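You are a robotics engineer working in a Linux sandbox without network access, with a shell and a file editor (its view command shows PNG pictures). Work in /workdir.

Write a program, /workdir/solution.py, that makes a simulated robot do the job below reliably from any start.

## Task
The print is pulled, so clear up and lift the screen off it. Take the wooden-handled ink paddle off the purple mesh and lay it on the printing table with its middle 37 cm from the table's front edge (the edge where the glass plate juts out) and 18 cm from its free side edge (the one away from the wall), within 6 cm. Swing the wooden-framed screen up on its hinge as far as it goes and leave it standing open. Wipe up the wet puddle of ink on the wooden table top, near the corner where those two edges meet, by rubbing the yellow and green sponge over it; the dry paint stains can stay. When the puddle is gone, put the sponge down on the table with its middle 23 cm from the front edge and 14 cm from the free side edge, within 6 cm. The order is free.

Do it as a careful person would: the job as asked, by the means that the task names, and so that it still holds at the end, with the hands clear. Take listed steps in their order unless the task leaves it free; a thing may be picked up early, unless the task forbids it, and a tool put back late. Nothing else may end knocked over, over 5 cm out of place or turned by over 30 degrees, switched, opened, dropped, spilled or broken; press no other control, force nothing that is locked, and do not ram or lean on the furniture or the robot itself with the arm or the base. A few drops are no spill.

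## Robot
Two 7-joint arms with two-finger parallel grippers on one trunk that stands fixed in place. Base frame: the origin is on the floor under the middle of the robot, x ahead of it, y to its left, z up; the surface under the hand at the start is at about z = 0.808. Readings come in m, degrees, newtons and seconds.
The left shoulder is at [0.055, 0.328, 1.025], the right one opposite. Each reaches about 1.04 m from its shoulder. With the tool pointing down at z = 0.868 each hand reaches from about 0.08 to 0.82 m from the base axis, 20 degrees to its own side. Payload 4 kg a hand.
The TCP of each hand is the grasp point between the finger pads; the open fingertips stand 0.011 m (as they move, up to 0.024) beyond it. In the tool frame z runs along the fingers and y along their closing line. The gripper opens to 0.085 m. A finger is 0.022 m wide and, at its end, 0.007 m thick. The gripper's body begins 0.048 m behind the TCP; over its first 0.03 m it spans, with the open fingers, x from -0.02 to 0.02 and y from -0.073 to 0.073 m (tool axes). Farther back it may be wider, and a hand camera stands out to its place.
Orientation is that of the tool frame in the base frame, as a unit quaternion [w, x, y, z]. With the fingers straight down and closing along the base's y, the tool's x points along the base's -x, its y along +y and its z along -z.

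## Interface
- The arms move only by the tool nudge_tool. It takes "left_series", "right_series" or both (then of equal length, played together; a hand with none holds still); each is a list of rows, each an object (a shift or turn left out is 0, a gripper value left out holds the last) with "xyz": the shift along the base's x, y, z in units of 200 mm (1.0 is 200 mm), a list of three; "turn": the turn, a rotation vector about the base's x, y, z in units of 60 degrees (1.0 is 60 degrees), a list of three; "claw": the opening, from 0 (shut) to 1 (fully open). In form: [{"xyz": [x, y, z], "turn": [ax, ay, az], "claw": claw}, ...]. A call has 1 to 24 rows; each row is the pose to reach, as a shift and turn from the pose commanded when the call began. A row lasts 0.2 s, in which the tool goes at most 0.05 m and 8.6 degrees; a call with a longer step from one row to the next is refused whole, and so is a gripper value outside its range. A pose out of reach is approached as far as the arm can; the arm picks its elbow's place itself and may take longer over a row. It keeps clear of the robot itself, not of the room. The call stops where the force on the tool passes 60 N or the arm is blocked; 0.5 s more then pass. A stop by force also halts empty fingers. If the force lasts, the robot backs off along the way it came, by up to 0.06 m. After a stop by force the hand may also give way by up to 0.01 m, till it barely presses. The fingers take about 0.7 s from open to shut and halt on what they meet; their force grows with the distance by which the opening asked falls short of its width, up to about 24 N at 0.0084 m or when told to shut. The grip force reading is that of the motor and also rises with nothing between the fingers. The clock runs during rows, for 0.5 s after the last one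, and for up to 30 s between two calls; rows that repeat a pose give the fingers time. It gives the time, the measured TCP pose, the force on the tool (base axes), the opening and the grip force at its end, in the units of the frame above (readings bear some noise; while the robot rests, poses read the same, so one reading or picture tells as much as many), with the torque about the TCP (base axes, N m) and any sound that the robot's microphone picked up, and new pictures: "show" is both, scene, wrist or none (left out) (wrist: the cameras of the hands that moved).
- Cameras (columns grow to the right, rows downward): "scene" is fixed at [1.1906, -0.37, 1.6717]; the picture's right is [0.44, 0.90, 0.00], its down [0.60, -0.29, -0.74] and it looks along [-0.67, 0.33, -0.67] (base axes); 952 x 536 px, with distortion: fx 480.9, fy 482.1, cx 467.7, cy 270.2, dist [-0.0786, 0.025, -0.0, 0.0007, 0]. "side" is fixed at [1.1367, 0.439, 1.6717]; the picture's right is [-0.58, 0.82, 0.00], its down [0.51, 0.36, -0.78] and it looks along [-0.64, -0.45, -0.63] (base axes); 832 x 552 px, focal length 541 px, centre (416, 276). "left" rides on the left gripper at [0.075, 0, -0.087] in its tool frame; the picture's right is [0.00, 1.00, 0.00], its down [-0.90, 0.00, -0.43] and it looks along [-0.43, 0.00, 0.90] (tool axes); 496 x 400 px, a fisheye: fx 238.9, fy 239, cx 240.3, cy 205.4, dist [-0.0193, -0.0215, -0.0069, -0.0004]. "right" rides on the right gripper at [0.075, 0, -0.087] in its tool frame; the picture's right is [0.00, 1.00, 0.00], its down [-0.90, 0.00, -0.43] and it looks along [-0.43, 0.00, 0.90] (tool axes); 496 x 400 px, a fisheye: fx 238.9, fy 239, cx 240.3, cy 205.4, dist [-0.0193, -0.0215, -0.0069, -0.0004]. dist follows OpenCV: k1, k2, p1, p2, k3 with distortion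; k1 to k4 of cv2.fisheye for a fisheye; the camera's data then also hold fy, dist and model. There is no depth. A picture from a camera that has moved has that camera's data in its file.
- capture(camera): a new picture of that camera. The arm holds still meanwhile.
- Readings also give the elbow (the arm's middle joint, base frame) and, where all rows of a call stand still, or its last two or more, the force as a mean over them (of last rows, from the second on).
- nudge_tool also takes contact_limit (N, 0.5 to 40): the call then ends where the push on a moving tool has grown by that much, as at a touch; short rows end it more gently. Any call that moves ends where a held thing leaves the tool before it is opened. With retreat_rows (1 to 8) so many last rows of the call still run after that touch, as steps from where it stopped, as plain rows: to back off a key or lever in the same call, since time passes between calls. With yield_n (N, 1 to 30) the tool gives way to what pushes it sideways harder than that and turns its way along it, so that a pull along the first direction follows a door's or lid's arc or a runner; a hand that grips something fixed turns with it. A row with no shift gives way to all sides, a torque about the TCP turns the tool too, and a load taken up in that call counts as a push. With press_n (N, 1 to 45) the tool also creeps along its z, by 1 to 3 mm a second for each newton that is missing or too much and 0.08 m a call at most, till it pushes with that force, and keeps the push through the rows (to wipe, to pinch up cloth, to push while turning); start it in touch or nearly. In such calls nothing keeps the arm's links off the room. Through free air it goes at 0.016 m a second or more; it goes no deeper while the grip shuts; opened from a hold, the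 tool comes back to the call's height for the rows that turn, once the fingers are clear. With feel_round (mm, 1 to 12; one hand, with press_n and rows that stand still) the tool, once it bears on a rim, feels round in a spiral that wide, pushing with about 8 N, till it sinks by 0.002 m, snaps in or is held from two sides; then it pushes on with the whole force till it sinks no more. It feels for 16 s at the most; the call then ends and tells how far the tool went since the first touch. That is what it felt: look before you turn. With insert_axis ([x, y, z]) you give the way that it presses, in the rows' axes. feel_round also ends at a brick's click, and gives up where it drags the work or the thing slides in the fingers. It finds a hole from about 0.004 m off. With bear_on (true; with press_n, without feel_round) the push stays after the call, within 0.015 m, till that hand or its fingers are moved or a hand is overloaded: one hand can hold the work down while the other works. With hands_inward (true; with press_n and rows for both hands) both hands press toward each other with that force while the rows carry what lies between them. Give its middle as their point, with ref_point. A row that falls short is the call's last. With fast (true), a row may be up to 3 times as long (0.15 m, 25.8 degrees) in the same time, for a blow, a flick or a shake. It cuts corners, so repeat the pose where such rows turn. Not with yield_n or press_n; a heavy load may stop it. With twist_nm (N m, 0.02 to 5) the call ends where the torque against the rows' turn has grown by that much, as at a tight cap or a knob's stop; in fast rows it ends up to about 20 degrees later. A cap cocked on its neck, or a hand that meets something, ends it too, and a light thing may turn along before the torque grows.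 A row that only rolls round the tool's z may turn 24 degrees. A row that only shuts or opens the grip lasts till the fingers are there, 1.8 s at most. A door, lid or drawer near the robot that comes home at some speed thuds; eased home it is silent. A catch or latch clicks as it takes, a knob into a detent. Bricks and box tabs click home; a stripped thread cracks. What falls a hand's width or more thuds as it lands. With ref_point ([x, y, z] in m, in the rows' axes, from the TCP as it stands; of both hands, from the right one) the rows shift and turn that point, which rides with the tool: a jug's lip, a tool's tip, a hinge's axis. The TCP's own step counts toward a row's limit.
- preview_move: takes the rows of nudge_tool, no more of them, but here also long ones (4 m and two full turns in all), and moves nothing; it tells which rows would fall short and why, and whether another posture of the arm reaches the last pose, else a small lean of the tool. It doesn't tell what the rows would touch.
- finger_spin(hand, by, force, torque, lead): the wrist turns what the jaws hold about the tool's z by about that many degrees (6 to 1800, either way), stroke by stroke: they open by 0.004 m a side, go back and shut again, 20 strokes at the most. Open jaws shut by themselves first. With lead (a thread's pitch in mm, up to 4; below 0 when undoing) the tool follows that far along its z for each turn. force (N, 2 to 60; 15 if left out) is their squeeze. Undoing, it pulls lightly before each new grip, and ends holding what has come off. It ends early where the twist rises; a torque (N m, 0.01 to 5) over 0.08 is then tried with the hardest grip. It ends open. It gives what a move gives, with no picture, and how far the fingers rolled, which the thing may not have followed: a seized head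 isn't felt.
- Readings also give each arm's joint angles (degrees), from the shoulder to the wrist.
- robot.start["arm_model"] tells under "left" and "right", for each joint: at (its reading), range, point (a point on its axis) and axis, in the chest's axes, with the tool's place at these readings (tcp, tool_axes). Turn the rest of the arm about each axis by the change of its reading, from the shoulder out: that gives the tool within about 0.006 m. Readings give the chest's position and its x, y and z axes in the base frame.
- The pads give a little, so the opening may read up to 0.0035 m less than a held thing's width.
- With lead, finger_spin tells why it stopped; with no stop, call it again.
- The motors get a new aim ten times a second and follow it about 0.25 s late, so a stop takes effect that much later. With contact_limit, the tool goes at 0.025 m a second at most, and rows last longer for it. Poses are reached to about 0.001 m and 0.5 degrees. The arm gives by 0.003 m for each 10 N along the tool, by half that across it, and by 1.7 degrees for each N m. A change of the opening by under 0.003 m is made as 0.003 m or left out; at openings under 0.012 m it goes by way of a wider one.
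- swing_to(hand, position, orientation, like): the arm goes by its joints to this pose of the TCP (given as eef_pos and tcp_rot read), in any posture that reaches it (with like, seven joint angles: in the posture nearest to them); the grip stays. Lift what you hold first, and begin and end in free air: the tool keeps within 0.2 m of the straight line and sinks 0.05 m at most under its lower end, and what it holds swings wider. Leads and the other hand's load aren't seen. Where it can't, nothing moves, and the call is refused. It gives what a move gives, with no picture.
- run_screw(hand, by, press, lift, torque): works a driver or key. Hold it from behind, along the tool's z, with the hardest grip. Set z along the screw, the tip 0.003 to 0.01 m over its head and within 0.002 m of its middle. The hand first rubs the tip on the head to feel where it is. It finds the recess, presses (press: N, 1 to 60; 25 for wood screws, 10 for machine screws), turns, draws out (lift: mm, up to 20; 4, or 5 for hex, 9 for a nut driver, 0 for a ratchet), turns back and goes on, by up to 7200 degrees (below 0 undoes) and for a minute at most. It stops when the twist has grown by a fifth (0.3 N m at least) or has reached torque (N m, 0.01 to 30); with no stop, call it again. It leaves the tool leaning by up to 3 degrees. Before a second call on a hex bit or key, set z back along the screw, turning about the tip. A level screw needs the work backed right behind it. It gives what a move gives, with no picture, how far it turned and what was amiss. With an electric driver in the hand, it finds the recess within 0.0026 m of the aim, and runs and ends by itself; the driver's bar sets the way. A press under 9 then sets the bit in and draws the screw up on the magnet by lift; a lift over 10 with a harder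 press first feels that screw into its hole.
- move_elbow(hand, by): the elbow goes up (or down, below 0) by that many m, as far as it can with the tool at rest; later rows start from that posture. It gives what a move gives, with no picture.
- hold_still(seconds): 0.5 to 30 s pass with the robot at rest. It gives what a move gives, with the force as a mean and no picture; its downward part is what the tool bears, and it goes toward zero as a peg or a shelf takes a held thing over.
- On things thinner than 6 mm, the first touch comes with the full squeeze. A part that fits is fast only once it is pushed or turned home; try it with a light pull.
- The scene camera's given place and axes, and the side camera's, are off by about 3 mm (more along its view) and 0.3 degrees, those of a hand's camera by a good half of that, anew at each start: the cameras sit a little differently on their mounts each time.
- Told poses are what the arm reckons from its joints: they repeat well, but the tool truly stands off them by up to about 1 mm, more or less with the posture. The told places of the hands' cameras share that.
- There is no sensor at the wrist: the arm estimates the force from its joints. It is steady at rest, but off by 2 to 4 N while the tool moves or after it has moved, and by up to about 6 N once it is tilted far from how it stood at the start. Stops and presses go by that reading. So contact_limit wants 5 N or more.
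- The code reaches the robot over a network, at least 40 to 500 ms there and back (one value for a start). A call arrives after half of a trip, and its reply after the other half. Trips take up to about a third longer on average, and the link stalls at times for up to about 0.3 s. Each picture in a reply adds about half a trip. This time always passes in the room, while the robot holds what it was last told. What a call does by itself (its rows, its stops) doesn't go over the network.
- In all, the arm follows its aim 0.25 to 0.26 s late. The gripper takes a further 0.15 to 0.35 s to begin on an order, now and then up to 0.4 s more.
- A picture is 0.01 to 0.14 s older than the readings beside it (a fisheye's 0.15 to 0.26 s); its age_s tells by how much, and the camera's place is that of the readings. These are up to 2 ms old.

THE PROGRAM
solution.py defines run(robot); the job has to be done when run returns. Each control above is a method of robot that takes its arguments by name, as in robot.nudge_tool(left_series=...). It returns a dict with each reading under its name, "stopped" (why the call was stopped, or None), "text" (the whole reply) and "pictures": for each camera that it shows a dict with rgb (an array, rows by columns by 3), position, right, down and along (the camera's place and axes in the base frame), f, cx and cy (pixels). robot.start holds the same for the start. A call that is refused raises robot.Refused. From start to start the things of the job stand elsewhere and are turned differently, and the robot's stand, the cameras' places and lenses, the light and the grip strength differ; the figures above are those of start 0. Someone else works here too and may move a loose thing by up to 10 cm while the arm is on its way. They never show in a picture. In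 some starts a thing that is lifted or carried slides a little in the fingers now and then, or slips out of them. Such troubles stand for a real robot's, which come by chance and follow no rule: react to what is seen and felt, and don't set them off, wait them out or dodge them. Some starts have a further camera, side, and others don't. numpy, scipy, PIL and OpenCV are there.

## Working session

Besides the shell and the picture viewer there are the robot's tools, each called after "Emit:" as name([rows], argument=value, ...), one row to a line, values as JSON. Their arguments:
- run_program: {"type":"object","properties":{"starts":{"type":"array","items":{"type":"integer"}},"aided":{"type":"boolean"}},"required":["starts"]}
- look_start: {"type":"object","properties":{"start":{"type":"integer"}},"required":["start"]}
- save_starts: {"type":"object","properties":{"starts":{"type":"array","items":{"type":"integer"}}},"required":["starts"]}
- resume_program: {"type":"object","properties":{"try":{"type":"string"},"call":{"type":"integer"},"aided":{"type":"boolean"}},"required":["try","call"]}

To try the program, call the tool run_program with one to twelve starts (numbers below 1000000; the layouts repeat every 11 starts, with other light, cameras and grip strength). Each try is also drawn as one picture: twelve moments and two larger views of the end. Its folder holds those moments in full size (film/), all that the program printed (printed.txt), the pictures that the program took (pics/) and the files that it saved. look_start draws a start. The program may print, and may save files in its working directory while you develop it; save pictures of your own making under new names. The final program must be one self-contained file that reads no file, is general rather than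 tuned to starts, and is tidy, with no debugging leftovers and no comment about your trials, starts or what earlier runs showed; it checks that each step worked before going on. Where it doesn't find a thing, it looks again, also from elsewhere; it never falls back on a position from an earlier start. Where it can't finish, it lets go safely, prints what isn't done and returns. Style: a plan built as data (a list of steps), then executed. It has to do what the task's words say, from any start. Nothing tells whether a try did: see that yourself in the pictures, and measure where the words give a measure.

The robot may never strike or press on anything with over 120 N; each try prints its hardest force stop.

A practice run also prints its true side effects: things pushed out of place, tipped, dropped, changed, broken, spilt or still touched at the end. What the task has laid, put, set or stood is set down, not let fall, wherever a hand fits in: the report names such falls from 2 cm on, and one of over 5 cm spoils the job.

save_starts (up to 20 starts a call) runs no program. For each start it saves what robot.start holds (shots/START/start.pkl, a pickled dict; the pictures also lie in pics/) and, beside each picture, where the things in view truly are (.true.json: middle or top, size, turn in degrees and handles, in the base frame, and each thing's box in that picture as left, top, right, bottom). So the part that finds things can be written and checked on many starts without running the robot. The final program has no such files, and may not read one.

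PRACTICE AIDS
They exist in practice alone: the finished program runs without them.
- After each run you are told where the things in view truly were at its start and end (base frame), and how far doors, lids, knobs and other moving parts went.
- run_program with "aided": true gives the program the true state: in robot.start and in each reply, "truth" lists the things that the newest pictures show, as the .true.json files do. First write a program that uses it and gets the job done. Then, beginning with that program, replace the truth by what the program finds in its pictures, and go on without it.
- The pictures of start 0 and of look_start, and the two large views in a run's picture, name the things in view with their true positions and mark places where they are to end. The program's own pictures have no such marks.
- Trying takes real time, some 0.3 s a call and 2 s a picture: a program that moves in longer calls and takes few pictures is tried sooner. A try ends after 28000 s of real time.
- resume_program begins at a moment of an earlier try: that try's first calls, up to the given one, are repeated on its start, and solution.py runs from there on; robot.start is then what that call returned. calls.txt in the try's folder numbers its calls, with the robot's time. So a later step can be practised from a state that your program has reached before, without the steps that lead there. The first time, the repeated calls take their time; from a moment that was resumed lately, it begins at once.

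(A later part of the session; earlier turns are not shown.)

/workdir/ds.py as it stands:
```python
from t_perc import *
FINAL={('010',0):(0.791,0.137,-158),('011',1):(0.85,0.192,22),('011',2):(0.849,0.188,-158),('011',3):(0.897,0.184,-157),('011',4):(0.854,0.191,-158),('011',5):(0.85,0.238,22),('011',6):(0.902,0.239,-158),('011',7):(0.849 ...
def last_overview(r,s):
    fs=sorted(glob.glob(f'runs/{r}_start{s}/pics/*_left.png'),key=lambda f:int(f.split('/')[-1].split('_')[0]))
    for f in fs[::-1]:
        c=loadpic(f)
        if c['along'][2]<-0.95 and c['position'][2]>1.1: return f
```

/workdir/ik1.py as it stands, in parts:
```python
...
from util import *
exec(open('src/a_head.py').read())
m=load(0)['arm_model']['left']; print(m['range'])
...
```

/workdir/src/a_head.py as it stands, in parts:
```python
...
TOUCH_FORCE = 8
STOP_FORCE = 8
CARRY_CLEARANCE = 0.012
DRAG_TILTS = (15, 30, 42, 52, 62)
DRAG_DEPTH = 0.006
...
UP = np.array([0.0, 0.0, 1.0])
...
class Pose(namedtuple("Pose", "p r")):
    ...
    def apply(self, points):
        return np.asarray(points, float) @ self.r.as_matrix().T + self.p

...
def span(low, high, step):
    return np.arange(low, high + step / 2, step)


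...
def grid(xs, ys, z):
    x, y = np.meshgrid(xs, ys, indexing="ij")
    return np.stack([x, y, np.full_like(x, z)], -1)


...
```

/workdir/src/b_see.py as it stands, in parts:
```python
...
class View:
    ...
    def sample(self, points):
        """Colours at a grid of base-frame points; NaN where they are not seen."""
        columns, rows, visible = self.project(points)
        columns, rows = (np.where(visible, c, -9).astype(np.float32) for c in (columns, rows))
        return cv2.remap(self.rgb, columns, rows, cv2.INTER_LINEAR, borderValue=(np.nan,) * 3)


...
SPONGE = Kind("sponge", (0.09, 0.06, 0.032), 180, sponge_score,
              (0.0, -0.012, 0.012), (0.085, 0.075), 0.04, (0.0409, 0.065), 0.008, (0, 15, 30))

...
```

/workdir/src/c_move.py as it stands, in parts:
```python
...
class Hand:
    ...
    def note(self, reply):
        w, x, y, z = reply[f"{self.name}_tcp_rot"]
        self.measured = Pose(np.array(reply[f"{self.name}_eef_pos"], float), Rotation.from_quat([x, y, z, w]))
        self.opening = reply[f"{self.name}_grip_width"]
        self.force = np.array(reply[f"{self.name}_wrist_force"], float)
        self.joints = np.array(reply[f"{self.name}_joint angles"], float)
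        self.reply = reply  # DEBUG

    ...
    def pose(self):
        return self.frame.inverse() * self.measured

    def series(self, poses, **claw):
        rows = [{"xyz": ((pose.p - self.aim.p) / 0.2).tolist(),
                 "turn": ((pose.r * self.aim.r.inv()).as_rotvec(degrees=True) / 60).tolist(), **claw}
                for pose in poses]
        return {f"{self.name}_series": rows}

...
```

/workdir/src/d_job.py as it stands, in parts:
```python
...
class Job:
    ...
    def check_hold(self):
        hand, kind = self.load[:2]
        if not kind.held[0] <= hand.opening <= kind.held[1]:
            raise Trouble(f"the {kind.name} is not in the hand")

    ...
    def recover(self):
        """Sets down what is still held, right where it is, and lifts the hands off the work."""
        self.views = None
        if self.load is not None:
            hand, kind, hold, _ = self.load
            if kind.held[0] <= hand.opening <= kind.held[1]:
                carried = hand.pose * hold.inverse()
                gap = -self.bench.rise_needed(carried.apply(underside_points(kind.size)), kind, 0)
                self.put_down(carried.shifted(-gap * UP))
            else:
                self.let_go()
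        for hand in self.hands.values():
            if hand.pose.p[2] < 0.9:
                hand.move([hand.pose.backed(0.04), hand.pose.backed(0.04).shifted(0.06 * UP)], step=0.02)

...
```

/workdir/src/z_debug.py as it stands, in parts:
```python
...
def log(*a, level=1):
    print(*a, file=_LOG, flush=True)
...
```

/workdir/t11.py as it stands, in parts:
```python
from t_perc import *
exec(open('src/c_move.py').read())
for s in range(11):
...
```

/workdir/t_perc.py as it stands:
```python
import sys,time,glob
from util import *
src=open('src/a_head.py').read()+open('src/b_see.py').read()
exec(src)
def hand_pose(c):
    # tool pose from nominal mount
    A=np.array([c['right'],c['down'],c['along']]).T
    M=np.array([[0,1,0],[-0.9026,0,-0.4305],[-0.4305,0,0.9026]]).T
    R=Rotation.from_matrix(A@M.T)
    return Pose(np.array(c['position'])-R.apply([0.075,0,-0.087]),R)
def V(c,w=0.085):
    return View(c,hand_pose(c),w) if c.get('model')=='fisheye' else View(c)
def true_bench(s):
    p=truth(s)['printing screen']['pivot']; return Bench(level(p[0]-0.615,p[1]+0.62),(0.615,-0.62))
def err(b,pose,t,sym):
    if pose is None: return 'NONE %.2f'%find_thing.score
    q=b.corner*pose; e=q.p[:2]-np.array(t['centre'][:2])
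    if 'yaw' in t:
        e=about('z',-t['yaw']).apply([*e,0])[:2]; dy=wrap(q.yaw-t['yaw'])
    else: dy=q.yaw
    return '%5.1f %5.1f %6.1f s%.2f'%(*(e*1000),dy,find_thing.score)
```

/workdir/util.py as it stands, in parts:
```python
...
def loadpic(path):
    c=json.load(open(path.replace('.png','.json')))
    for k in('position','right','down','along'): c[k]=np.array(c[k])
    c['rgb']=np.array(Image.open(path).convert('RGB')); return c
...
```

Emit:
run_program(starts=[40,42,43,47,51,53,54,62,64,65])

```text
start 40: the program ran to its end; ended at 335 s after 137 calls; force stops 0; side effects: none; picture: runs/013_start40/film.png
truly, at the start (base frame, m): ink paddle middle [0.736, -0.251, 0.816], turned -109.0 degrees; left side of the printing table top [0.71, 0.19, 0.8], turned -90.0 degrees; printing screen middle [0.769, -0.253, 0.825], turned to -0.0 degrees (shut 0.0, open 68.0); sponge middle [0.807, 0.103, 0.816]; black shirt panel middle [0.654, -0.306, 0.805], its own corners [[0.39, -0.106, 0.805], [0.386, -0.504, 0.805], [0.919, -0.478, 0.805], [0.919, -0.141, 0.805]], 100% lying open
truly, at the end (base frame, m): ink paddle middle [0.847, 0.187, 0.806], turned -158.0 degrees; left side of the printing table top [0.71, 0.19, 0.8], turned -90.0 degrees; printing screen middle [0.966, -0.253, 1.132], turned to 68.0 degrees (shut 0.0, open 68.0); sponge middle [0.71, 0.228, 0.816]
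truly, parts that move: printing screen turns from 0 (shut) to 68 (open) degrees: -0 at the start, -0 to 68 on the way, 68 at the end
lay the paddle in its place: left hand: stopped in row 24 (left hand): the held thing left the tool; the commanded pose is now the measured one
The job is done.

start 42: the program ran to its end; ended at 331 s after 136 calls; force stops 0; side effects: none; picture: runs/013_start42/film.png
truly, at the start (base frame, m): ink paddle middle [0.868, -0.17, 0.816], turned -147.0 degrees; left side of the printing table top [0.76, 0.24, 0.8], turned -90.0 degrees; printing screen middle [0.819, -0.203, 0.825], turned to -0.0 degrees (shut 0.0, open 68.0); sponge middle [0.871, 0.338, 0.816]
truly, at the end (base frame, m): ink paddle middle [0.897, 0.24, 0.806], turned -158.0 degrees; left side of the printing table top [0.76, 0.24, 0.8], turned -90.0 degrees; printing screen middle [1.016, -0.203, 1.132], turned to 68.0 degrees (shut 0.0, open 68.0); sponge middle [0.757, 0.28, 0.816]
truly, parts that move: printing screen turns from 0 (shut) to 68 (open) degrees: -0 at the start, -0 to 68 on the way, 68 at the end; sprayer trigger turns from 0 (shut) to 20 (open) degrees: -0 at the start, -0 to -0 on the way, -0 at the end
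solution.py:848: RuntimeWarning: invalid value encountered in arccos
  log("transfer", hand.name, "grip", (lying.inverse() * grasp.pose).p.round(3), "yaw %.0f tilt %.0f" % (grasp.pose.yaw, np.degrees(np.arccos(-grasp.pose.r.apply(UP)[2]))), grasp.opening, "->", target.p.round(3), "%.0f" % target.yaw)  # DEBUG
lay the paddle in its place: left hand: stopped in row 24 (left hand): the held thing left the tool; the commanded pose is now the measured one
The job is done.

start 43: the program ran to its end; ended at 314 s after 133 calls; force stops 0; side effects: none; picture: runs/013_start43/film.png
truly, at the start (base frame, m): ink paddle middle [0.682, -0.149, 0.816], turned 63.0 degrees; left side of the printing table top [0.76, 0.19, 0.8], turned -90.0 degrees; printing screen middle [0.819, -0.253, 0.825], turned to -0.0 degrees (shut 0.0, open 68.0); sponge middle [0.948, 0.19, 0.816]
truly, at the end (base frame, m): ink paddle middle [0.906, 0.19, 0.806], turned 22.0 degrees; left side of the printing table top [0.76, 0.19, 0.8], turned -90.0 degrees; printing screen middle [1.016, -0.253, 1.132], turned to 68.0 degrees (shut 0.0, open 68.0); sponge middle [0.762, 0.229, 0.816]; black shirt panel middle [0.704, -0.306, 0.805], its own corners [[0.44, -0.106, 0.805], [0.436, -0.504, 0.805], [0.969, -0.478, 0.805], [0.969, -0.141, 0.805]], 100% lying open
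truly, parts that move: printing screen turns from 0 (shut) to 68 (open) degrees: -0 at the start, -0 to 68 on the way, 68 at the end
solution.py:848: RuntimeWarning: invalid value encountered in arccos
  log("transfer", hand.name, "grip", (lying.inverse() * grasp.pose).p.round(3), "yaw %.0f tilt %.0f" % (grasp.pose.yaw, np.degrees(np.arccos(-grasp.pose.r.apply(UP)[2]))), grasp.opening, "->", target.p.round(3), "%.0f" % target.yaw)  # DEBUG
The job is done.

start 47: the program ran to its end; ended at 368 s after 151 calls; force stops 0; side effects: none; picture: runs/013_start47/film.png
truly, at the start (base frame, m): ink paddle middle [0.807, -0.195, 0.816], turned -121.0 degrees; left side of the printing table top [0.76, 0.19, 0.8], turned -90.0 degrees; printing screen middle [0.819, -0.253, 0.825], turned to -0.0 degrees (shut 0.0, open 68.0); sponge middle [0.759, 0.14, 0.816]
truly, at the end (base frame, m): ink paddle middle [0.902, 0.188, 0.806], turned -158.0 degrees; left side of the printing table top [0.76, 0.19, 0.8], turned -90.0 degrees; printing screen middle [1.016, -0.253, 1.132], turned to 68.0 degrees (shut 0.0, open 68.0); sponge middle [0.761, 0.228, 0.816]; black shirt panel middle [0.704, -0.306, 0.805], its own corners [[0.44, -0.106, 0.805], [0.436, -0.504, 0.805], [0.969, -0.478, 0.805], [0.969, -0.141, 0.805]], 100% lying open
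truly, parts that move: printing screen turns from 0 (shut) to 68 (open) degrees: -0 at the start, -0 to 68 on the way, 68 at the end
wipe up the puddle with the sponge: the sponge is not in the hand
wipe up the puddle with the sponge: the sponge is not in the hand
The job is done.

start 51: the program ran to its end; ended at 306 s after 122 calls; force stops 0; side effects: none; picture: runs/013_start51/film.png
truly, at the start (base frame, m): ink paddle middle [0.736, -0.251, 0.816], turned -109.0 degrees; left side of the printing table top [0.71, 0.19, 0.8], turned -90.0 degrees; printing screen middle [0.769, -0.253, 0.825], turned to -0.0 degrees (shut 0.0, open 68.0); sponge middle [0.807, 0.103, 0.816]; black shirt panel middle [0.654, -0.306, 0.805], its own corners [[0.39, -0.106, 0.805], [0.386, -0.504, 0.805], [0.919, -0.478, 0.805], [0.919, -0.141, 0.805]], 100% lying open
truly, at the end (base frame, m): ink paddle middle [0.854, 0.192, 0.806], turned -158.0 degrees; left side of the printing table top [0.71, 0.19, 0.8], turned -90.0 degrees; printing screen middle [0.966, -0.253, 1.132], turned to 68.0 degrees (shut 0.0, open 68.0); sponge middle [0.714, 0.232, 0.816]; black shirt panel middle [0.654, -0.306, 0.805], its own corners [[0.39, -0.106, 0.805], [0.386, -0.504, 0.805], [0.919, -0.478, 0.805], [0.919, -0.141, 0.805]], 100% lying open
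truly, parts that move: printing screen turns from 0 (shut) to 68 (open) degrees: -0 at the start, -0 to 68 on the way, 68 at the end
The job is done.

start 53: the program ran to its end; ended at 325 s after 122 calls; force stops 0; side effects: none; picture: runs/013_start53/film.png
truly, at the start (base frame, m): ink paddle middle [0.868, -0.17, 0.816], turned -147.0 degrees; left side of the printing table top [0.76, 0.24, 0.8], turned -90.0 degrees; printing screen middle [0.819, -0.203, 0.825], turned to -0.0 degrees (shut 0.0, open 68.0); sponge middle [0.871, 0.338, 0.816]
truly, at the end (base frame, m): ink paddle middle [0.898, 0.238, 0.806], turned -158.0 degrees; left side of the printing table top [0.76, 0.24, 0.8], turned -90.0 degrees; printing screen middle [1.016, -0.203, 1.132], turned to 68.0 degrees (shut 0.0, open 68.0); sponge middle [0.759, 0.28, 0.816]
truly, parts that move: printing screen turns from 0 (shut) to 68 (open) degrees: -0 at the start, -0 to 68 on the way, 68 at the end; sprayer trigger turns from 0 (shut) to 20 (open) degrees: -0 at the start, -0 to -0 on the way, -0 at the end
solution.py:848: RuntimeWarning: invalid value encountered in arccos
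  log("transfer", hand.name, "grip", (lying.inverse() * grasp.pose).p.round(3), "yaw %.0f tilt %.0f" % (grasp.pose.yaw, np.degrees(np.arccos(-grasp.pose.r.apply(UP)[2]))), grasp.opening, "->", target.p.round(3), "%.0f" % target.yaw)  # DEBUG
The job is done.

start 54: the program ran to its end; ended at 324 s after 134 calls; force stops 0; side effects: none; picture: runs/013_start54/film.png
truly, at the start (base frame, m): ink paddle middle [0.682, -0.149, 0.816], turned 63.0 degrees; left side of the printing table top [0.76, 0.19, 0.8], turned -90.0 degrees; printing screen middle [0.819, -0.253, 0.825], turned to -0.0 degrees (shut 0.0, open 68.0); sponge middle [0.948, 0.19, 0.816]
truly, at the end (base frame, m): ink paddle middle [0.9, 0.187, 0.806], turned 22.0 degrees; left side of the printing table top [0.76, 0.19, 0.8], turned -90.0 degrees; printing screen middle [1.016, -0.253, 1.132], turned to 68.0 degrees (shut 0.0, open 68.0); sponge middle [0.759, 0.228, 0.816]
truly, parts that move: printing screen turns from 0 (shut) to 68 (open) degrees: -0 at the start, -0 to 68 on the way, 68 at the end
solution.py:848: RuntimeWarning: invalid value encountered in arccos
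  log("transfer", hand.name, "grip", (lying.inverse() * grasp.pose).p.round(3), "yaw %.0f tilt %.0f" % (grasp.pose.yaw, np.degrees(np.arccos(-grasp.pose.r.apply(UP)[2]))), grasp.opening, "->", target.p.round(3), "%.0f" % target.yaw)  # DEBUG
The job is done.

start 62: the program ran to its end; ended at 378 s after 152 calls; force stops 0; side effects: none; picture: runs/013_start62/film.png
truly, at the start (base frame, m): ink paddle middle [0.736, -0.251, 0.816], turned -109.0 degrees; left side of the printing table top [0.71, 0.19, 0.8], turned -90.0 degrees; printing screen middle [0.769, -0.253, 0.825], turned to -0.0 degrees (shut 0.0, open 68.0); sponge middle [0.807, 0.103, 0.816]; black shirt panel middle [0.654, -0.306, 0.805], its own corners [[0.39, -0.106, 0.805], [0.386, -0.504, 0.805], [0.919, -0.478, 0.805], [0.919, -0.141, 0.805]], 100% lying open
truly, at the end (base frame, m): ink paddle middle [0.854, 0.196, 0.806], turned -158.0 degrees; left side of the printing table top [0.71, 0.19, 0.8], turned -90.0 degrees; printing screen middle [0.966, -0.253, 1.132], turned to 68.0 degrees (shut 0.0, open 68.0); sponge middle [0.713, 0.235, 0.816]; black shirt panel middle [0.654, -0.306, 0.805], its own corners [[0.39, -0.106, 0.805], [0.386, -0.504, 0.805], [0.919, -0.478, 0.805], [0.919, -0.141, 0.805]], 100% lying open
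truly, parts that move: printing screen turns from 0 (shut) to 68 (open) degrees: -0 at the start, -0 to 68 on the way, 68 at the end
solution.py:848: RuntimeWarning: invalid value encountered in arccos
  log("transfer", hand.name, "grip", (lying.inverse() * grasp.pose).p.round(3), "yaw %.0f tilt %.0f" % (grasp.pose.yaw, np.degrees(np.arccos(-grasp.pose.r.apply(UP)[2]))), grasp.opening, "->", target.p.round(3), "%.0f" % target.yaw)  # DEBUG
wipe up the puddle with the sponge: the sponge is not in the hand
lay the paddle in its place: left hand: stopped in row 8 (left hand): the held thing left the tool; the commanded pose is now the measured one
The job is done.

start 64: the program ran to its end; ended at 332 s after 124 calls; force stops 0; side effects: none; picture: runs/013_start64/film.png
truly, at the start (base frame, m): ink paddle middle [0.868, -0.17, 0.816], turned -147.0 degrees; left side of the printing table top [0.76, 0.24, 0.8], turned -90.0 degrees; printing screen middle [0.819, -0.203, 0.825], turned to -0.0 degrees (shut 0.0, open 68.0); sponge middle [0.871, 0.338, 0.816]
truly, at the end (base frame, m): ink paddle middle [0.899, 0.243, 0.806], turned -157.0 degrees; left side of the printing table top [0.76, 0.24, 0.8], turned -90.0 degrees; printing screen middle [1.016, -0.203, 1.132], turned to 68.0 degrees (shut 0.0, open 68.0); sponge middle [0.759, 0.283, 0.816]
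truly, parts that move: printing screen turns from 0 (shut) to 68 (open) degrees: -0 at the start, -0 to 68 on the way, 68 at the end; sprayer trigger turns from 0 (shut) to 20 (open) degrees: -0 at the start, -0 to -0 on the way, -0 at the end
The job is done.

start 65: the program ran to its end; ended at 342 s after 147 calls; force stops 0; side effects: none; picture: runs/013_start65/film.png
truly, at the start (base frame, m): ink paddle middle [0.682, -0.149, 0.816], turned 63.0 degrees; left side of the printing table top [0.76, 0.19, 0.8], turned -90.0 degrees; printing screen middle [0.819, -0.253, 0.825], turned to -0.0 degrees (shut 0.0, open 68.0); sponge middle [0.948, 0.19, 0.816]
truly, at the end (base frame, m): ink paddle middle [0.902, 0.185, 0.806], turned 23.0 degrees; left side of the printing table top [0.76, 0.19, 0.8], turned -90.0 degrees; printing screen middle [1.016, -0.253, 1.132], turned to 68.0 degrees (shut 0.0, open 68.0); sponge middle [0.762, 0.225, 0.816]
truly, parts that move: printing screen turns from 0 (shut) to 68 (open) degrees: -0 at the start, -0 to 68 on the way, 68 at the end
wipe up the puddle with the sponge: the sponge is not in the hand
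solution.py:848: RuntimeWarning: invalid value encountered in arccos
  log("transfer", hand.name, "grip", (lying.inverse() * grasp.pose).p.round(3), "yaw %.0f tilt %.0f" % (grasp.pose.yaw, np.degrees(np.arccos(-grasp.pose.r.apply(UP)[2]))), grasp.opening, "->", target.p.round(3), "%.0f" % target.yaw)  # DEBUG
The job is done.
```

```bash
cd /workdir; for s in 47 62 65; do echo == $s; sed -n '/^== wipe/,/^== put the sponge/p' runs/013_start$s/log.txt | cut -c1-150 | grep -n -E "==|grip|locate|close|drag|ink left|w 0\.0[34]" | head -42; done
```

```text
== 47
1:== wipe up the puddle with the sponge 0 7.5
2:locate sponge table [ 0.229 -0.228  0.8  ] base [0.7609 0.1404] yaw 61.1 pitch 0 score 0.99
5:close sponge table [ 0.227 -0.227  0.8  ] base [0.7591 0.1414] yaw 61.1 pitch 0 score 1.00
6:drag [ 0.235 -0.243  0.852] [ 0.208 -0.117  0.852]
13:locate sponge table [ 0.2   -0.104  0.8  ] base [0.7317 0.2641] yaw 61.9 pitch 0 score 0.98
15:transfer left grip [-0.006  0.     0.032] yaw 62 tilt 15 0.085 -> [ 0.23 -0.14  0.8 ] 20
17:close sponge table [ 0.198 -0.102  0.8  ] base [0.7305 0.266 ] yaw 61.5 pitch 0 score 1.00
18:transfer left grip [-0.006  0.     0.032] yaw 62 tilt 15 0.085 -> [ 0.23 -0.14  0.8 ] 20
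21:left grip 0.04 0.0407 7.2 F [ 0.2 -1.1  3. ]
22:left grip 0.085 0.0851 0.0 F [-0.1 -0.1  1.6]
24:== wipe up the puddle with the sponge 1 56.1
27:locate sponge table [ 0.199 -0.103  0.8  ] base [0.7311 0.265 ] yaw 61.5 pitch 0 score 0.98
29:transfer left grip [-0.006  0.     0.032] yaw 62 tilt 15 0.085 -> [ 0.23 -0.14  0.8 ] 20
31:close sponge table [ 0.198 -0.101  0.8  ] base [0.7298 0.2668] yaw 61.9 pitch 0 score 1.00
32:transfer left grip [-0.006  0.     0.032] yaw 62 tilt 15 0.085 -> [ 0.23 -0.14  0.8 ] 20
35:left grip 0.04 0.0396 7.5 F [-0.4  0.9  5.2]
36:left grip 0.085 0.0851 0.1 F [ 0.9 -0.8  0.8]
38:== wipe up the puddle with the sponge 2 81.5
41:locate sponge table [ 0.198 -0.103  0.8  ] base [0.7302 0.2654] yaw 61.1 pitch 0 score 0.98
43:transfer left grip [-0.006  0.     0.032] yaw 61 tilt 15 0.085 -> [ 0.23 -0.14  0.8 ] 20
45:close sponge table [ 0.198 -0.101  0.8  ] base [0.7298 0.2668] yaw 61.1 pitch 0 score 1.00
46:transfer left grip [-0.006  0.     0.032] yaw 61 tilt 15 0.085 -> [ 0.23 -0.14  0.8 ] 20
49:left grip 0.04 0.0411 8.1 F [0.2 0.4 4.7]
50:left move [ 0.157 -0.202  0.844] F [ 0.1 -0.4 -0.5] w 0.0416 5.7 [ 16  47  -1  76   7  43 -21] None 
51:left move [ 0.157 -0.203  0.836] F [ 0.8 -0.3  4. ] w 0.0411 7.4 [ 16  48  -1  76   7  42 -22] None 
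52:left move [ 0.068 -0.139  0.835] F [3.5 3.7 4.5] w 0.0411 7.4 [ 12  37   0 100   8  29 -19] None 
53:left move [ 0.083 -0.278  0.834] F [-3.1  1.4  5.7] w 0.0411 8.0 [ 29  43   4  86   7  38 -32] None 
54:left move [ 0.149 -0.175  0.835] F [ 0.8 -2.   4.4] w 0.0411 7.5 [ 14  46   0  80   6  39 -18] None 
55:left move [ 0.061 -0.202  0.835] F [0.4 2.4 4.5] w 0.0411 8.0 [ 22  38   3  97   7  31 -25] None 
56:left move [ 0.13  -0.191  0.835] F [ 0.7 -2.5  3.7] w 0.0411 7.3 [ 17  44   1  84   5  37 -20] None 
57:left move [ 0.103 -0.202  0.835] F [ 2.4 -0.5  4.8] w 0.0411 7.0 [ 20  42   2  89   6  35 -22] None 
58:left move [ 0.103 -0.203  0.835] F [ 2.3 -0.6  4.8] w 0.0411 7.5 [ 20  42   2  89   6  35 -22] None 
59:left move [ 0.265 -0.083  0.847] F [ 0.5 -0.1  1.5] w 0.0416 5.7 [ -3  60 -12  47   6  59  21] None 
61:ink left 2.84 (array([ 0.107, -0.24 ]), array([0.011, 0.007]))
62:left move [ 0.121 -0.24   0.845] F [-0.7  0.  -0.1] w 0.0416 6.7 [ 22  44   1  81   7  40 -26] None 
63:left move [ 0.122 -0.24   0.835] F [-1.3 -1.8  5.9] w 0.0411 8.1 [ 22  45   1  81   7  40 -26] None 
64:left move [ 0.105 -0.227  0.835] F [ 3.2 -0.6  5.3] w 0.0411 7.8 [ 22  43   2  86   7  37 -26] None 
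65:left move [ 0.102 -0.24   0.834] F [-2.5  0.1  4.5] w 0.0411 7.8 [ 23  43   2  85   7  38 -27] None 
66:left move [ 0.265 -0.082  0.847] F [ 0.9 -1.1  0.8] w 0.0416 5.9 [ -4  61 -14  46   7  60  21] None 
68:ink left 0.0 False
69:== put the sponge in its place 0 168.9
== 62
1:== wipe up the puddle with the sponge 0 7.5
2:locate sponge table [ 0.321 -0.269  0.8  ] base [0.8033 0.1059] yaw 85.6 pitch 0 score 0.94
5:close sponge table [ 0.323 -0.269  0.8  ] base [0.8053 0.1056] yaw 85.6 pitch 0 score 0.99
6:drag [ 0.33  -0.281  0.852] [ 0.248 -0.168  0.852]
13:locate sponge table [ 0.241 -0.158  0.8  ] base [0.7223 0.2162] yaw 87.1 pitch 0 score 0.93
15:transfer left grip [0.   0.   0.03] yaw -93 tilt 0 0.085 -> [ 0.23 -0.14  0.8 ] -160
17:close sponge table [ 0.244 -0.158  0.8  ] base [0.7253 0.2163] yaw 86.0 pitch 0 score 1.00
18:transfer left grip [0.   0.   0.03] yaw -94 tilt nan 0.085 -> [ 0.23 -0.14  0.8 ] -160
21:left grip 0.04 0.0416 8.1 F [-0.3 -0.5  4.8]
22:left move [ 0.161 -0.205  0.843] F [ 0.5 -1.   0.9] w 0.0408 6.8 [ 18  50   6  67  -5  63 -13] None 
23:left grip 0.085 0.0848 0.0 F [ 0.3 -0.8  1.1]
25:== wipe up the puddle with the sponge 1 63.6
28:locate sponge table [ 0.162 -0.202  0.8  ] base [0.6438 0.1714] yaw 2.1 pitch 0 score 0.89
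30:transfer left grip [0.   0.   0.03] yaw 2 tilt 0 0.085 -> [ 0.23 -0.14  0.8 ] 20
32:close sponge table [ 0.161 -0.201  0.8  ] base [0.6427 0.1724] yaw 0.5 pitch 0 score 0.99
33:transfer left grip [0.   0.   0.03] yaw 0 tilt 0 0.085 -> [ 0.23 -0.14  0.8 ] 20
36:left grip 0.04 0.0416 8.4 F [ 0.4 -0.9  5.8]
37:left move [ 0.16  -0.204  0.842] F [-0.4 -1.3  1.3] w 0.0411 6.4 [ 18  50   5  67  -4  63 -13] None 
38:left move [ 0.16  -0.204  0.834] F [-0.7 -1.   4.8] w 0.0416 8.3 [ 18  51   5  68  -4  62 -13] None 
39:left move [ 0.069 -0.147  0.833] F [1.5 2.  4. ] w 0.0416 7.6 [15 39  5 93 -4 48 -9] None 
40:left move [ 0.096 -0.28   0.833] F [-2.3 -0.9  4.2] w 0.0416 7.7 [ 27  47   5  76  -4  57 -22] None 
41:left move [ 0.146 -0.164  0.833] F [ 1.6 -3.8  5.4] w 0.0416 8.1 [ 14  48   4  74  -4  58 -10] None 
42:left move [ 0.069 -0.224  0.833] F [-1.2  3.1  5. ] w 0.0416 8.1 [ 24  42   6  88  -4  51 -17] None 
43:left move [ 0.109 -0.172  0.833] F [ 2.2 -2.   5.8] w 0.0416 8.1 [ 16  44   5  83  -4  53 -11] None 
44:left move [ 0.107 -0.205  0.833] F [ 1.4 -3.8  4.5] w 0.0416 8.1 [ 20  44   5  81  -5  54 -14] None 
45:left move [ 0.27  -0.085  0.845] F [ 0.2 -1.5 -0.1] w 0.0411 6.8 [ 3 65  0 34  0 81 21] None 
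47:ink left 0.56 (array([ 0.105, -0.235]), array([0.005, 0.002]))
48:left move [ 0.125 -0.235  0.842] F [-0.4 -0.2  0.7] w 0.0411 6.5 [ 22  47   5  74  -4  59 -17] None 
49:left move [ 0.126 -0.235  0.834] F [ 0.4 -0.5  4.7] w 0.0416 8.2 [ 22  48   5  74  -4  58 -17] None 
50:left move [ 0.108 -0.222  0.833] F [ 2.  -1.5  4.7] w 0.0416 8.3 [ 21  45   4  80  -4  55 -16] None 
51:left move [ 0.104 -0.236  0.833] F [-1.  -0.6  4. ] w 0.0416 7.8 [ 22  46   4  79  -4  56 -18] None 
52:left move [ 0.27  -0.085  0.845] F [-0.1 -0.5  0.4] w 0.0411 6.4 [ 3 65 -1 34  1 81 21] None 
54:ink left 0.0 False
55:== put the sponge in its place 0 144.9
== 65
1:== wipe up the puddle with the sponge 0 7.4
2:locate sponge table [ 0.413 -0.175  0.8  ] base [0.9448 0.1887] yaw 73.1 pitch 0 score 0.95
5:close sponge table [ 0.416 -0.175  0.8  ] base [0.948  0.1887] yaw 72.8 pitch 0 score 1.00
6:drag [ 0.423 -0.179  0.851] [ 0.291 -0.133  0.851]
13:locate sponge table [ 0.283 -0.132  0.8  ] base [0.8148 0.2319] yaw 73.9 pitch 0 score 0.98
16:close sponge table [ 0.285 -0.131  0.8  ] base [0.8173 0.2333] yaw 73.9 pitch 0 score 1.00
17:drag [ 0.298 -0.136  0.852] [ 0.213 -0.105  0.852]
24:locate sponge table [ 0.199 -0.101  0.8  ] base [0.7314 0.2632] yaw 74.6 pitch 0 score 0.98
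26:transfer left grip [-0.006  0.     0.032] yaw 75 tilt 15 0.085 -> [ 0.23 -0.14  0.8 ] 20
28:close sponge table [ 0.2   -0.099  0.8  ] base [0.732  0.2651] yaw 74.3 pitch 0 score 1.00
29:transfer left grip [-0.006  0.     0.032] yaw 74 tilt 15 0.085 -> [ 0.23 -0.14  0.8 ] 20
32:left grip 0.04 0.0336 10.9 F [-1.9 -1.   5.1]
33:left grip 0.085 0.0852 0.0 F [-0.8  0.1  1. ]
35:== wipe up the puddle with the sponge 1 71.9
38:locate sponge table [ 0.199 -0.101  0.8  ] base [0.7314 0.2632] yaw 74.6 pitch 0 score 0.98
40:transfer left grip [-0.006  0.     0.032] yaw 75 tilt 15 0.085 -> [ 0.23 -0.14  0.8 ] 20
42:close sponge table [ 0.2   -0.098  0.8  ] base [0.7323 0.266 ] yaw 73.5 pitch 0 score 1.00
43:transfer left grip [-0.006 -0.     0.032] yaw 73 tilt 15 0.085 -> [ 0.23 -0.14  0.8 ] 20
46:left grip 0.04 0.042 7.6 F [-0.4  1.5  3.8]
47:left move [ 0.158 -0.195  0.844] F [-0.3  2.3  0.3] w 0.0417 6.1 [ 15  47  -2  76   8  43 -21] None 
48:left move [ 0.159 -0.197  0.835] F [-0.9  1.5  4.1] w 0.042 7.1 [ 15  48  -2  76   8  42 -22] None 
49:left move [ 0.068 -0.136  0.835] F [0.2 2.3 3.5] w 0.042 7.5 [ 12  37  -1  99   9  29 -20] None 
50:left move [ 0.087 -0.272  0.834] F [-2.8  2.3  4.2] w 0.042 7.9 [ 28  44   3  85   8  39 -32] None 
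51:left move [ 0.149 -0.166  0.834] F [ 1.2 -1.3  4.5] w 0.042 7.0 [ 13  46  -1  80   6  39 -18] None 
52:left move [ 0.061 -0.203  0.834] F [-0.3  3.2  4.5] w 0.042 6.9 [ 22  38   3  96   7  32 -26] None 
53:left move [ 0.125 -0.175  0.835] F [ 0.3 -1.4  4.1] w 0.042 7.1 [ 15  44   0  85   6  37 -19] None 
54:left move [ 0.104 -0.197  0.834] F [ 1.9 -0.7  3.9] w 0.042 7.1 [ 19  42   2  88   6  35 -23] None 
55:left move [ 0.264 -0.083  0.847] F [-0.2  1.8 -1. ] w 0.0417 6.0 [ -3  60 -13  47   6  59  20] None 
57:ink left 3.7600000000000002 (array([ 0.108, -0.23 ]), array([0.014, 0.009]))
58:left move [ 0.122 -0.23   0.845] F [-1.4  2.1 -0.1] w 0.0417 5.9 [ 21  44   2  81   6  41 -24] None 
59:left move [ 0.124 -0.231  0.835] F [-0.2  2.4  6.1] w 0.042 7.1 [ 22  45   2  82   6  39 -24] None 
60:left move [ 0.109 -0.218  0.834] F [ 0.9 -1.   4.1] w 0.042 7.4 [ 21  43   2  86   6  36 -24] None 
61:left move [ 0.103 -0.232  0.833] F [-4.5  1.6  4.2] w 0.042 7.7 [ 23  43   3  86   6  37 -26] None 
62:left move [ 0.265 -0.083  0.846] F [-0.9  1.6  0. ] w 0.0417 6.5 [ -3  61 -13  46   6  60  21] None 
64:ink left 0.0 False
65:== put the sponge in its place 0 154.0
```

```bash
cd /workdir && cat > t13.py <<'E'
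from t_perc import *
from ds import last_overview
r=sys.argv[1]; ims=[]
for d in sorted(glob.glob(f'runs/{r}_start*'),key=lambda d:int(d.split('start')[1])):
    s=int(d.split('start')[1])
    b=true_bench(s%11); pts=b.corner.apply(grid(span(-0.02,0.5,0.0015),span(-0.38,0.02,0.0015),0.8))
    im=np.ascontiguousarray(np.nan_to_num(V(loadpic(last_overview(r,s))).sample(pts)).astype('u1')[::-1,::-1])
    cv2.putText(im,str(s),(5,20),0,0.7,(255,255,0),2); ims.append(im)
n=5 if len(ims)<=10 else 6
while len(ims)%n: ims.append(ims[0]*0)
cv2.imwrite('o.png',np.vstack([np.hstack(ims[i:i+n]) for i in range(0,len(ims),n)])[...,::-1])
E
python t13.py 013
```

```text
(no output)
```

View /workdir/o.png

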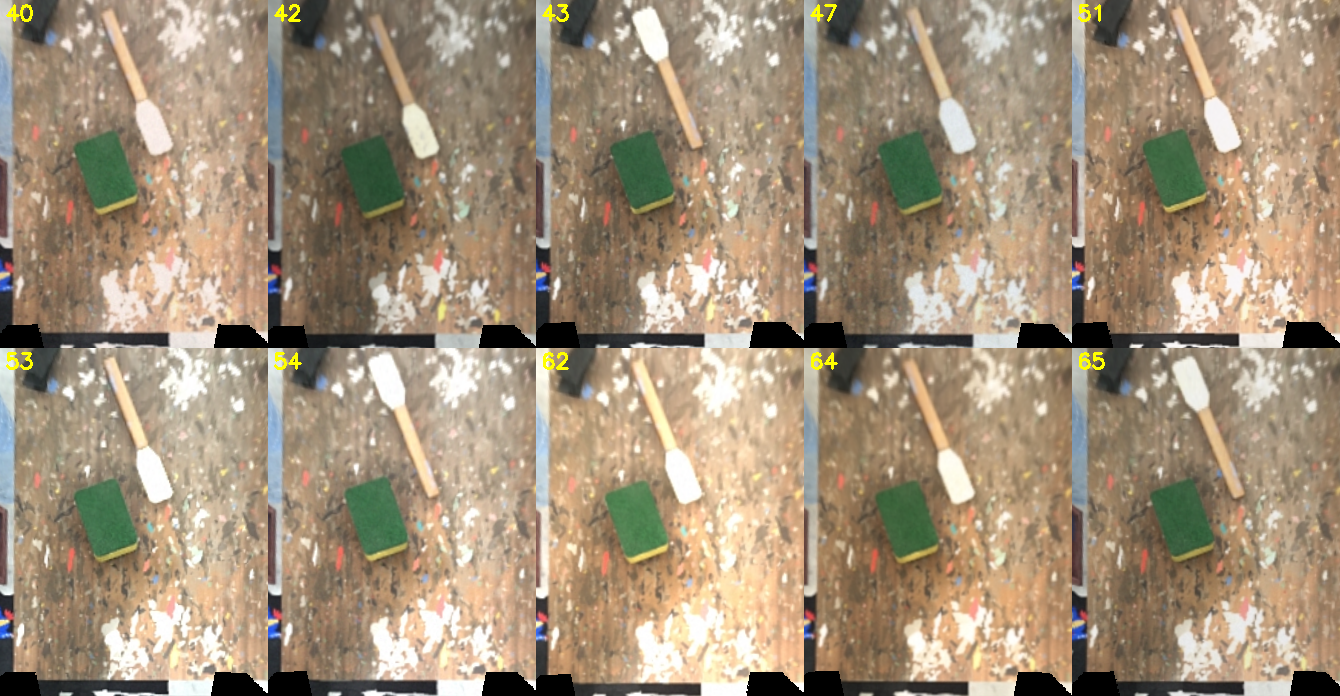

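```bash
cd /workdir && python - <<'E'
s=open('src/c_move.py').read()
s=s.replace('''        self.force = np.array(reply[f"{self.name}_wrist_force"], float)
''','''        self.grip_force = reply[f"{self.name}_finger_force"]
        self.force = np.array(reply[f"{self.name}_wrist_force"], float)  # DEBUG
''')
s=s.replace('''    def series(self, poses''','''    def holds(self, kind):
        return kind.held[0] <= self.opening <= kind.held[1] and self.grip_force > LEAST_GRIP_FORCE

    def series(self, poses''')
open('src/c_move.py','w').write(s)
s=open('src/a_head.py').read()
s=s.replace("STOP_FORCE = 8\n","STOP_FORCE = 8\nLEAST_GRIP_FORCE = 2\n")
open('src/a_head.py','w').write(s)
s=open('src/b_see.py').read()
s=s.replace("(0.0409, 0.065)","(0.030, 0.065)")
open('src/b_see.py','w').write(s)
s=open('src/d_job.py').read()
s=s.replace("if not kind.held[0] <= hand.opening <= kind.held[1]:","if not hand.holds(kind):")
s=s.replace("if kind.held[0] <= hand.opening <= kind.held[1]:","if hand.holds(kind):")
s=s.replace("np.degrees(np.arccos(-grasp.pose.r.apply(UP)[2]))","np.degrees(np.arccos(min(1, -grasp.pose.r.apply(UP)[2])))")
open('src/d_job.py','w').write(s)
E
grep -n "\.force" src/*.py | grep -v DEBUG
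cat > t14.py <<'E'
import glob,re,sys,os,numpy as np
for r in sys.argv[1:]:
  for d in sorted(glob.glob(f'runs/{r}_start*'),key=lambda d:int(d.split('start')[1])):
    last={}; out=[]; sc={'sponge':[],'ink paddle':[]}; stops=[]; nones=0
    for l in open(d+'/log.txt'):
        m=re.match(r'(locate|close) (sponge|ink paddle) table \[(.*?)\].*pitch (\d+) score (\S+)',l)
        if re.match(r'(locate|close).* None',l): nones+=1
        if m:
            p=np.array(m[3].split(),float); k=m[2]; sc[k].append(float(m[5]))
            if m[1]=='close' and k in last and np.linalg.norm(p-last[k])>0.012: out.append(f'JUMP {k} {np.linalg.norm(p-last[k]):.3f}')
            if int(m[4])>0: out.append(f'LEAN {k} {m[4]}')
            last[k]=p
        if l.startswith('push'): stops.append(l.split()[1])
        if l.startswith('screen angle'): stops.append('v'+l.split()[2])
        if l.startswith('preview'): out.append('prev')
        if l.startswith('drag'): out.append('drag')
        if 'out of reach' in l: out.append('OOR')
    print(d[5:],'side' if glob.glob(d+'/pics/*side.png') else 'NOSIDE','min score %.2f %.2f'%(min(sc['sponge']),min(sc['ink paddle'])),'none',nones,' '.join(stops),out)
E
python t14.py 010 011 013
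```

```text
010_start0 side min score 0.90 0.34 none 0 67.75 67.75 v69.0 v69.0 []
011_start1 side min score 0.95 0.30 none 30 67.75 67.75 v70.0 v70.0 v70.0 ['JUMP ink paddle 0.085', 'JUMP ink paddle 0.054', 'JUMP ink paddle 0.051', 'JUMP ink paddle 0.015', 'JUMP ink paddle 0.067', 'JUMP ink paddle 0.074', 'JUMP ink paddle 0.057', 'JUMP ink paddle 0.055']
011_start2 side min score 0.91 0.42 none 11 67.75 67.75 v69.0 v69.0 []
011_start3 side min score 0.95 0.59 none 0 67.75 67.75 v70.0 v70.0 ['drag']
011_start4 side min score 0.91 0.45 none 0 68.0 68.0 v68.0 v69.0 []
011_start5 side min score 0.82 0.54 none 0 67.75 67.75 v69.0 v69.0 []
011_start6 side min score 0.88 0.61 none 0 67.75 67.75 v70.0 v70.0 []
011_start7 side min score 0.99 0.32 none 540 68.0 68.0 v68.0 v68.0 v68.0 ['drag', 'JUMP ink paddle 0.040', 'JUMP ink paddle 0.041', 'JUMP ink paddle 0.040', 'JUMP ink paddle 0.036', 'JUMP ink paddle 0.038', 'JUMP ink paddle 0.038', 'JUMP ink paddle 0.041', 'JUMP ink paddle 0.035', 'JUMP ink paddle 0.039', 'JUMP ink paddle 0.042', 'JUMP ink paddle 0.039', 'JUMP ink paddle 0.039', 'JUMP ink paddle 0.040', 'JUMP ink paddle 0.037', 'JUMP ink paddle 0.041', 'JUMP ink paddle 0.040', 'JUMP ink paddle 0.036', 'JUMP ink paddle 0.037']
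011_start8 side min score 0.88 0.34 none 3 67.75 67.75 v69.0 v70.0 ['drag']
011_start9 side min score 0.48 0.64 none 558 67.75 68.0 v68.0 v68.0 v68.0 ['drag']
011_start10 side min score 0.64 0.57 none 84  ['drag']
013_start40 side min score 0.82 0.57 none 0 67.75 67.75 v69.0 v69.0 ['drag']
013_start42 side min score 0.89 0.72 none 0 68.0 68.0 v69.0 v69.0 ['drag']
013_start43 side min score 0.82 0.76 none 0 67.75 67.75 v69.0 v69.0 ['drag', 'drag']
013_start47 side min score 0.97 0.75 none 0 67.75 67.75 v70.0 v70.0 ['drag']
013_start51 side min score 0.81 0.59 none 0 67.75 67.75 v69.0 v69.0 ['drag']
013_start53 side min score 0.89 0.75 none 0 67.75 67.75 v69.0 v69.0 ['drag']
013_start54 side min score 0.93 0.74 none 0 67.75 67.75 v68.0 v68.0 ['drag', 'drag']
013_start62 side min score 0.89 0.58 none 0 68.0 68.0 v68.0 v68.0 ['drag']
013_start64 side min score 0.93 0.68 none 0 67.75 67.75 v69.0 v69.0 ['drag']
013_start65 side min score 0.95 0.76 none 0 68.0 68.0 v70.0 v70.0 ['drag', 'drag']
```

```bash
cd /workdir && ls shots | wc -l; for d in shots/*; do ls $d/pics 2>/dev/null | grep -q side || echo -n "noside:$d "; done; echo; grep -n -E "^==|paddle table|transfer" runs/011_start1/log.txt | cut -c1-130 | head -24; sed -n '/^== lay/,/^== swing/p' runs/013_start62/log.txt | cut -c1-170
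```

```text
40

1:== find the table and the screen 0 0.0
5:== find the puddle 0 7.4
7:== wipe up the puddle with the sponge 0 7.4
10:transfer left grip [ 0.011 -0.     0.033] yaw -26 tilt 30 0.085 -> [ 0.23 -0.14  0.8 ] -160
13:transfer left grip [0.011 0.    0.033] yaw -26 tilt 30 0.085 -> [ 0.23 -0.14  0.8 ] -160
42:== put the sponge in its place 0 108.7
52:locate ink paddle table [ 0.276 -0.585  0.81 ] base [ 0.7539 -0.2139] yaw 25.6 pitch 0 score 0.45
53:== lay the paddle in its place 0 122.3
54:locate ink paddle table [ 0.276 -0.585  0.81 ] base [ 0.7539 -0.2139] yaw 25.6 pitch 0 score 0.45
56:transfer right grip [-0.01  -0.     0.027] yaw 26 tilt 0 0.05 -> [ 0.17 -0.54  0.81] -32
58:close ink paddle table [ 0.28 -0.59  0.81] base [ 0.7569 -0.2192] yaw 26.8 pitch 0 score 0.70
59:transfer right grip [-0.01   0.     0.027] yaw 27 tilt 0 0.05 -> [ 0.17 -0.54  0.81] -32
69:locate ink paddle table [ 0.168 -0.535  0.81 ] base [ 0.6455 -0.1638] yaw -33.6 pitch 0 score 0.57
70:== lay the paddle in its place 1 155.2
71:locate ink paddle table [ 0.168 -0.535  0.81 ] base [ 0.6455 -0.1638] yaw -33.6 pitch 0 score 0.57
73:transfer left grip [-0.02  -0.     0.029] yaw -33 tilt 25 0.05 -> [ 0.37 -0.18  0.8 ] 22
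75:close ink paddle table [ 0.17  -0.537  0.81 ] base [ 0.6478 -0.1654] yaw -32.6 pitch 0 score 0.68
76:transfer left grip [-0.02  -0.     0.029] yaw -32 tilt 25 0.05 -> [ 0.37 -0.18  0.8 ] 22
89:locate ink paddle table [ 0.328 -0.193  0.8  ] base [0.8077 0.178 ] yaw 21.9 pitch 0 score 0.44
90:== lay the paddle in its place 2 188.4
93:locate ink paddle table [ 0.328 -0.193  0.8  ] base [0.8077 0.178 ] yaw 21.9 pitch 0 score 0.44
95:transfer left grip [-0.02  -0.     0.029] yaw 22 tilt 25 0.05 -> [ 0.37 -0.18  0.8 ] 22
97:close ink paddle table [ 0.333 -0.188  0.8  ] base [0.8124 0.1829] yaw 19.2 pitch 0 score 0.52
98:transfer left grip [-0.02   0.     0.029] yaw 20 tilt 25 0.05 -> [ 0.37 -0.18  0.8 ] 22
== lay the paddle in its place 0 158.9
locate ink paddle table [ 0.25  -0.619  0.81 ] base [ 0.7352 -0.2444] yaw -107.9 pitch 0 score 0.68
left move [-0.08 -0.04  1.1 ] F [-0.4 -0.7 -1.1] w 0.0853 0.0 [ 16  -8  14 105   2  67  -3] None 
transfer right grip [-0.01   0.     0.027] yaw 72 tilt nan 0.05 -> [ 0.17 -0.54  0.81] 148
right move [ 0.253 -0.609  0.937] F [-1.  -1.2 -0.1] w 0.0504 0.0 [ 7 63 -4 23  3 95 63] None 
close ink paddle table [ 0.253 -0.623  0.81 ] base [ 0.738  -0.2486] yaw -109.4 pitch 0 score 0.79
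transfer right grip [-0.01   0.     0.027] yaw 70 tilt 0 0.05 -> [ 0.17 -0.54  0.81] 148
right move [ 0.256 -0.614  0.937] F [ 0.6 -0.9 -0.1] w 0.0504 0.2 [ 7 63 -4 22  4 96 62] None 
right move [ 0.255 -0.614  0.836] F [ 0.7 -0.2  0.2] w 0.0499 0.0 [ 6 64 -4 37  4 79 62] None 
right grip 0.0 0.02 35.5 F [ 1.6 -1.3  0.7]
right move [ 0.179 -0.545  0.849] F [ 1.2 -0.7  0. ] w 0.02 35.8 [ 22  53  16  61 -13  68 -38] None 
right move [ 0.178 -0.545  0.838] F [0.8 0.  1.1] w 0.02 36.2 [ 21  53  15  62 -14  66 -38] None 
right grip 0.05 0.0499 0.0 F [0.8 0.1 1.3]
right move [ 0.178 -0.546  0.938] F [ 0.4 -1.1 -0.7] w 0.0499 0.1 [ 21  48  16  53 -12  80 -39] None 
left move [ 0.03 -0.17  1.08] F [-0.9 -0.7 -0.7] w 0.0853 0.1 [ 24   6   3  99  11  52 -27] None 
right move [ 0.06 -0.62  1.12] F [ 0.6  0.1 -1.5] w 0.0848 0.0 [ 24   7  14  91   3  58 -12] None 
locate ink paddle table [ 0.167 -0.534  0.81 ] base [ 0.652  -0.1604] yaw 147.9 pitch 0 score 0.60
== lay the paddle in its place 1 201.2
locate ink paddle table [ 0.167 -0.534  0.81 ] base [ 0.652  -0.1604] yaw 147.9 pitch 0 score 0.60
right move [-0.151 -0.76   1.119] F [ 0.3 -1.   0.5] w 0.0848 0.0 [13 -5 22 98  2 87 10] None 
transfer left grip [0.    0.    0.029] yaw -33 tilt 25 0.05 -> [ 0.37 -0.18  0.8 ] -158
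left move [ 0.132 -0.511  0.93 ] F [-0.4 -0.1 -1.2] w 0.0504 0.1 [ 38  46  -8  64  14  46 -18] None 
close ink paddle table [ 0.166 -0.534  0.81 ] base [ 0.6508 -0.1607] yaw 147.1 pitch 0 score 0.58
transfer left grip [0.    0.    0.029] yaw -33 tilt 25 0.05 -> [ 0.37 -0.18  0.8 ] -158
left move [ 0.131 -0.51   0.93 ] F [ 1.3  0.1 -0.5] w 0.0504 0.1 [ 38  46  -8  65  14  45 -17] None 
left move [ 0.166 -0.534  0.839] F [0.9 0.3 0.6] w 0.0504 0.0 [ 38  58  -8  57  14  42 -16] None 
left grip 0.0 0.02 35.7 F [-0.2 -0.6 -0.4]
left move [ 0.216 -0.447  0.884] F [-0.4  0.5 -0.5] w 0.0 29.0 [ 33  53  -4  58  13  45 -22] stopped in row 8 (left hand): the held thing left the tool; the commanded pos
left grip 0.05 0.0499 0.0 F [-0.1 -1.   0.1]
left move [ 0.2   -0.441  0.98 ] F [-0.9  0.3 -0.5] w 0.0499 0.0 [ 33  46  -4  54  12  56 -21] None 
left move [ 0.03 -0.17  1.08] F [ 0.1 -0.3  0. ] w 0.0853 0.1 [ 24   6   2 100  11  52 -27] None 
right move [ 0.061 -0.619  1.12 ] F [ 0.9 -1.4 -0.4] w 0.0848 0.1 [ 22   7  11  90   4  58 -12] None 
locate ink paddle table [ 0.202 -0.467  0.81 ] base [ 0.6862 -0.0934] yaw 155.0 pitch 0 score 0.71
== lay the paddle in its place 2 236.7
locate ink paddle table [ 0.202 -0.467  0.81 ] base [ 0.6862 -0.0934] yaw 155.0 pitch 0 score 0.71
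right move [-0.151 -0.761  1.121] F [ 1.  -0.5 -0.4] w 0.0848 0.1 [10 -5 20 98  2 87 11] None 
transfer left grip [0.    0.    0.029] yaw -26 tilt 25 0.05 -> [ 0.37 -0.18  0.8 ] -158
left move [ 0.164 -0.449  0.929] F [ 0.1 -1.1 -0.6] w 0.0499 0.1 [ 34  44  -6  67  13  44 -20] None 
close ink paddle table [ 0.2   -0.466  0.81 ] base [ 0.6843 -0.0926] yaw 155.4 pitch 0 score 0.58
transfer left grip [0.    0.    0.029] yaw -25 tilt 25 0.05 -> [ 0.37 -0.18  0.8 ] -158
left move [ 0.162 -0.449  0.93 ] F [ 0.6 -0.5 -1.1] w 0.0499 0.1 [ 34  44  -6  68  14  45 -20] None 
left move [ 0.2   -0.466  0.838] F [-1.   0.  -1.3] w 0.0499 0.1 [ 34  56  -5  62  14  39 -20] None 
left grip 0.0 0.02 35.3 F [-1.2 -0.6 -1.7]
left move [ 0.355 -0.205  0.842] F [ 0.8  0.4 -1.3] w 0.02 35.8 [ 20  64   9  41   8  54 -39] None 
left move [ 0.37  -0.18   0.841] F [-0.1 -0.8 -0.4] w 0.02 35.3 [ 18  67  10  35   7  58 -41] None 
left move [ 0.37 -0.18  0.83] F [-0.9  0.8 -0.2] w 0.02 35.7 [ 18  68  10  36   7  57 -41] None 
left grip 0.05 0.0497 0.1 F [-1.1  0.9  0.1]
left move [ 0.354 -0.186  0.926] F [-0.1 -0.3 -0.1] w 0.0497 0.0 [ 18  61  10  34   7  66 -39] None 
left move [ 0.03 -0.17  1.08] F [ 0.3 -0.8 -0.9] w 0.0853 0.1 [ 25   6   3 100  12  52 -28] None 
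right move [ 0.061 -0.619  1.12 ] F [ 0.2 -1.9 -0.8] w 0.0848 0.1 [ 20   7   8  90   4  58 -12] None 
locate ink paddle table [ 0.372 -0.178  0.8  ] base [0.8531 0.1968] yaw -157.4 pitch 0 score 0.75
== swing the screen open 0 276.9
```

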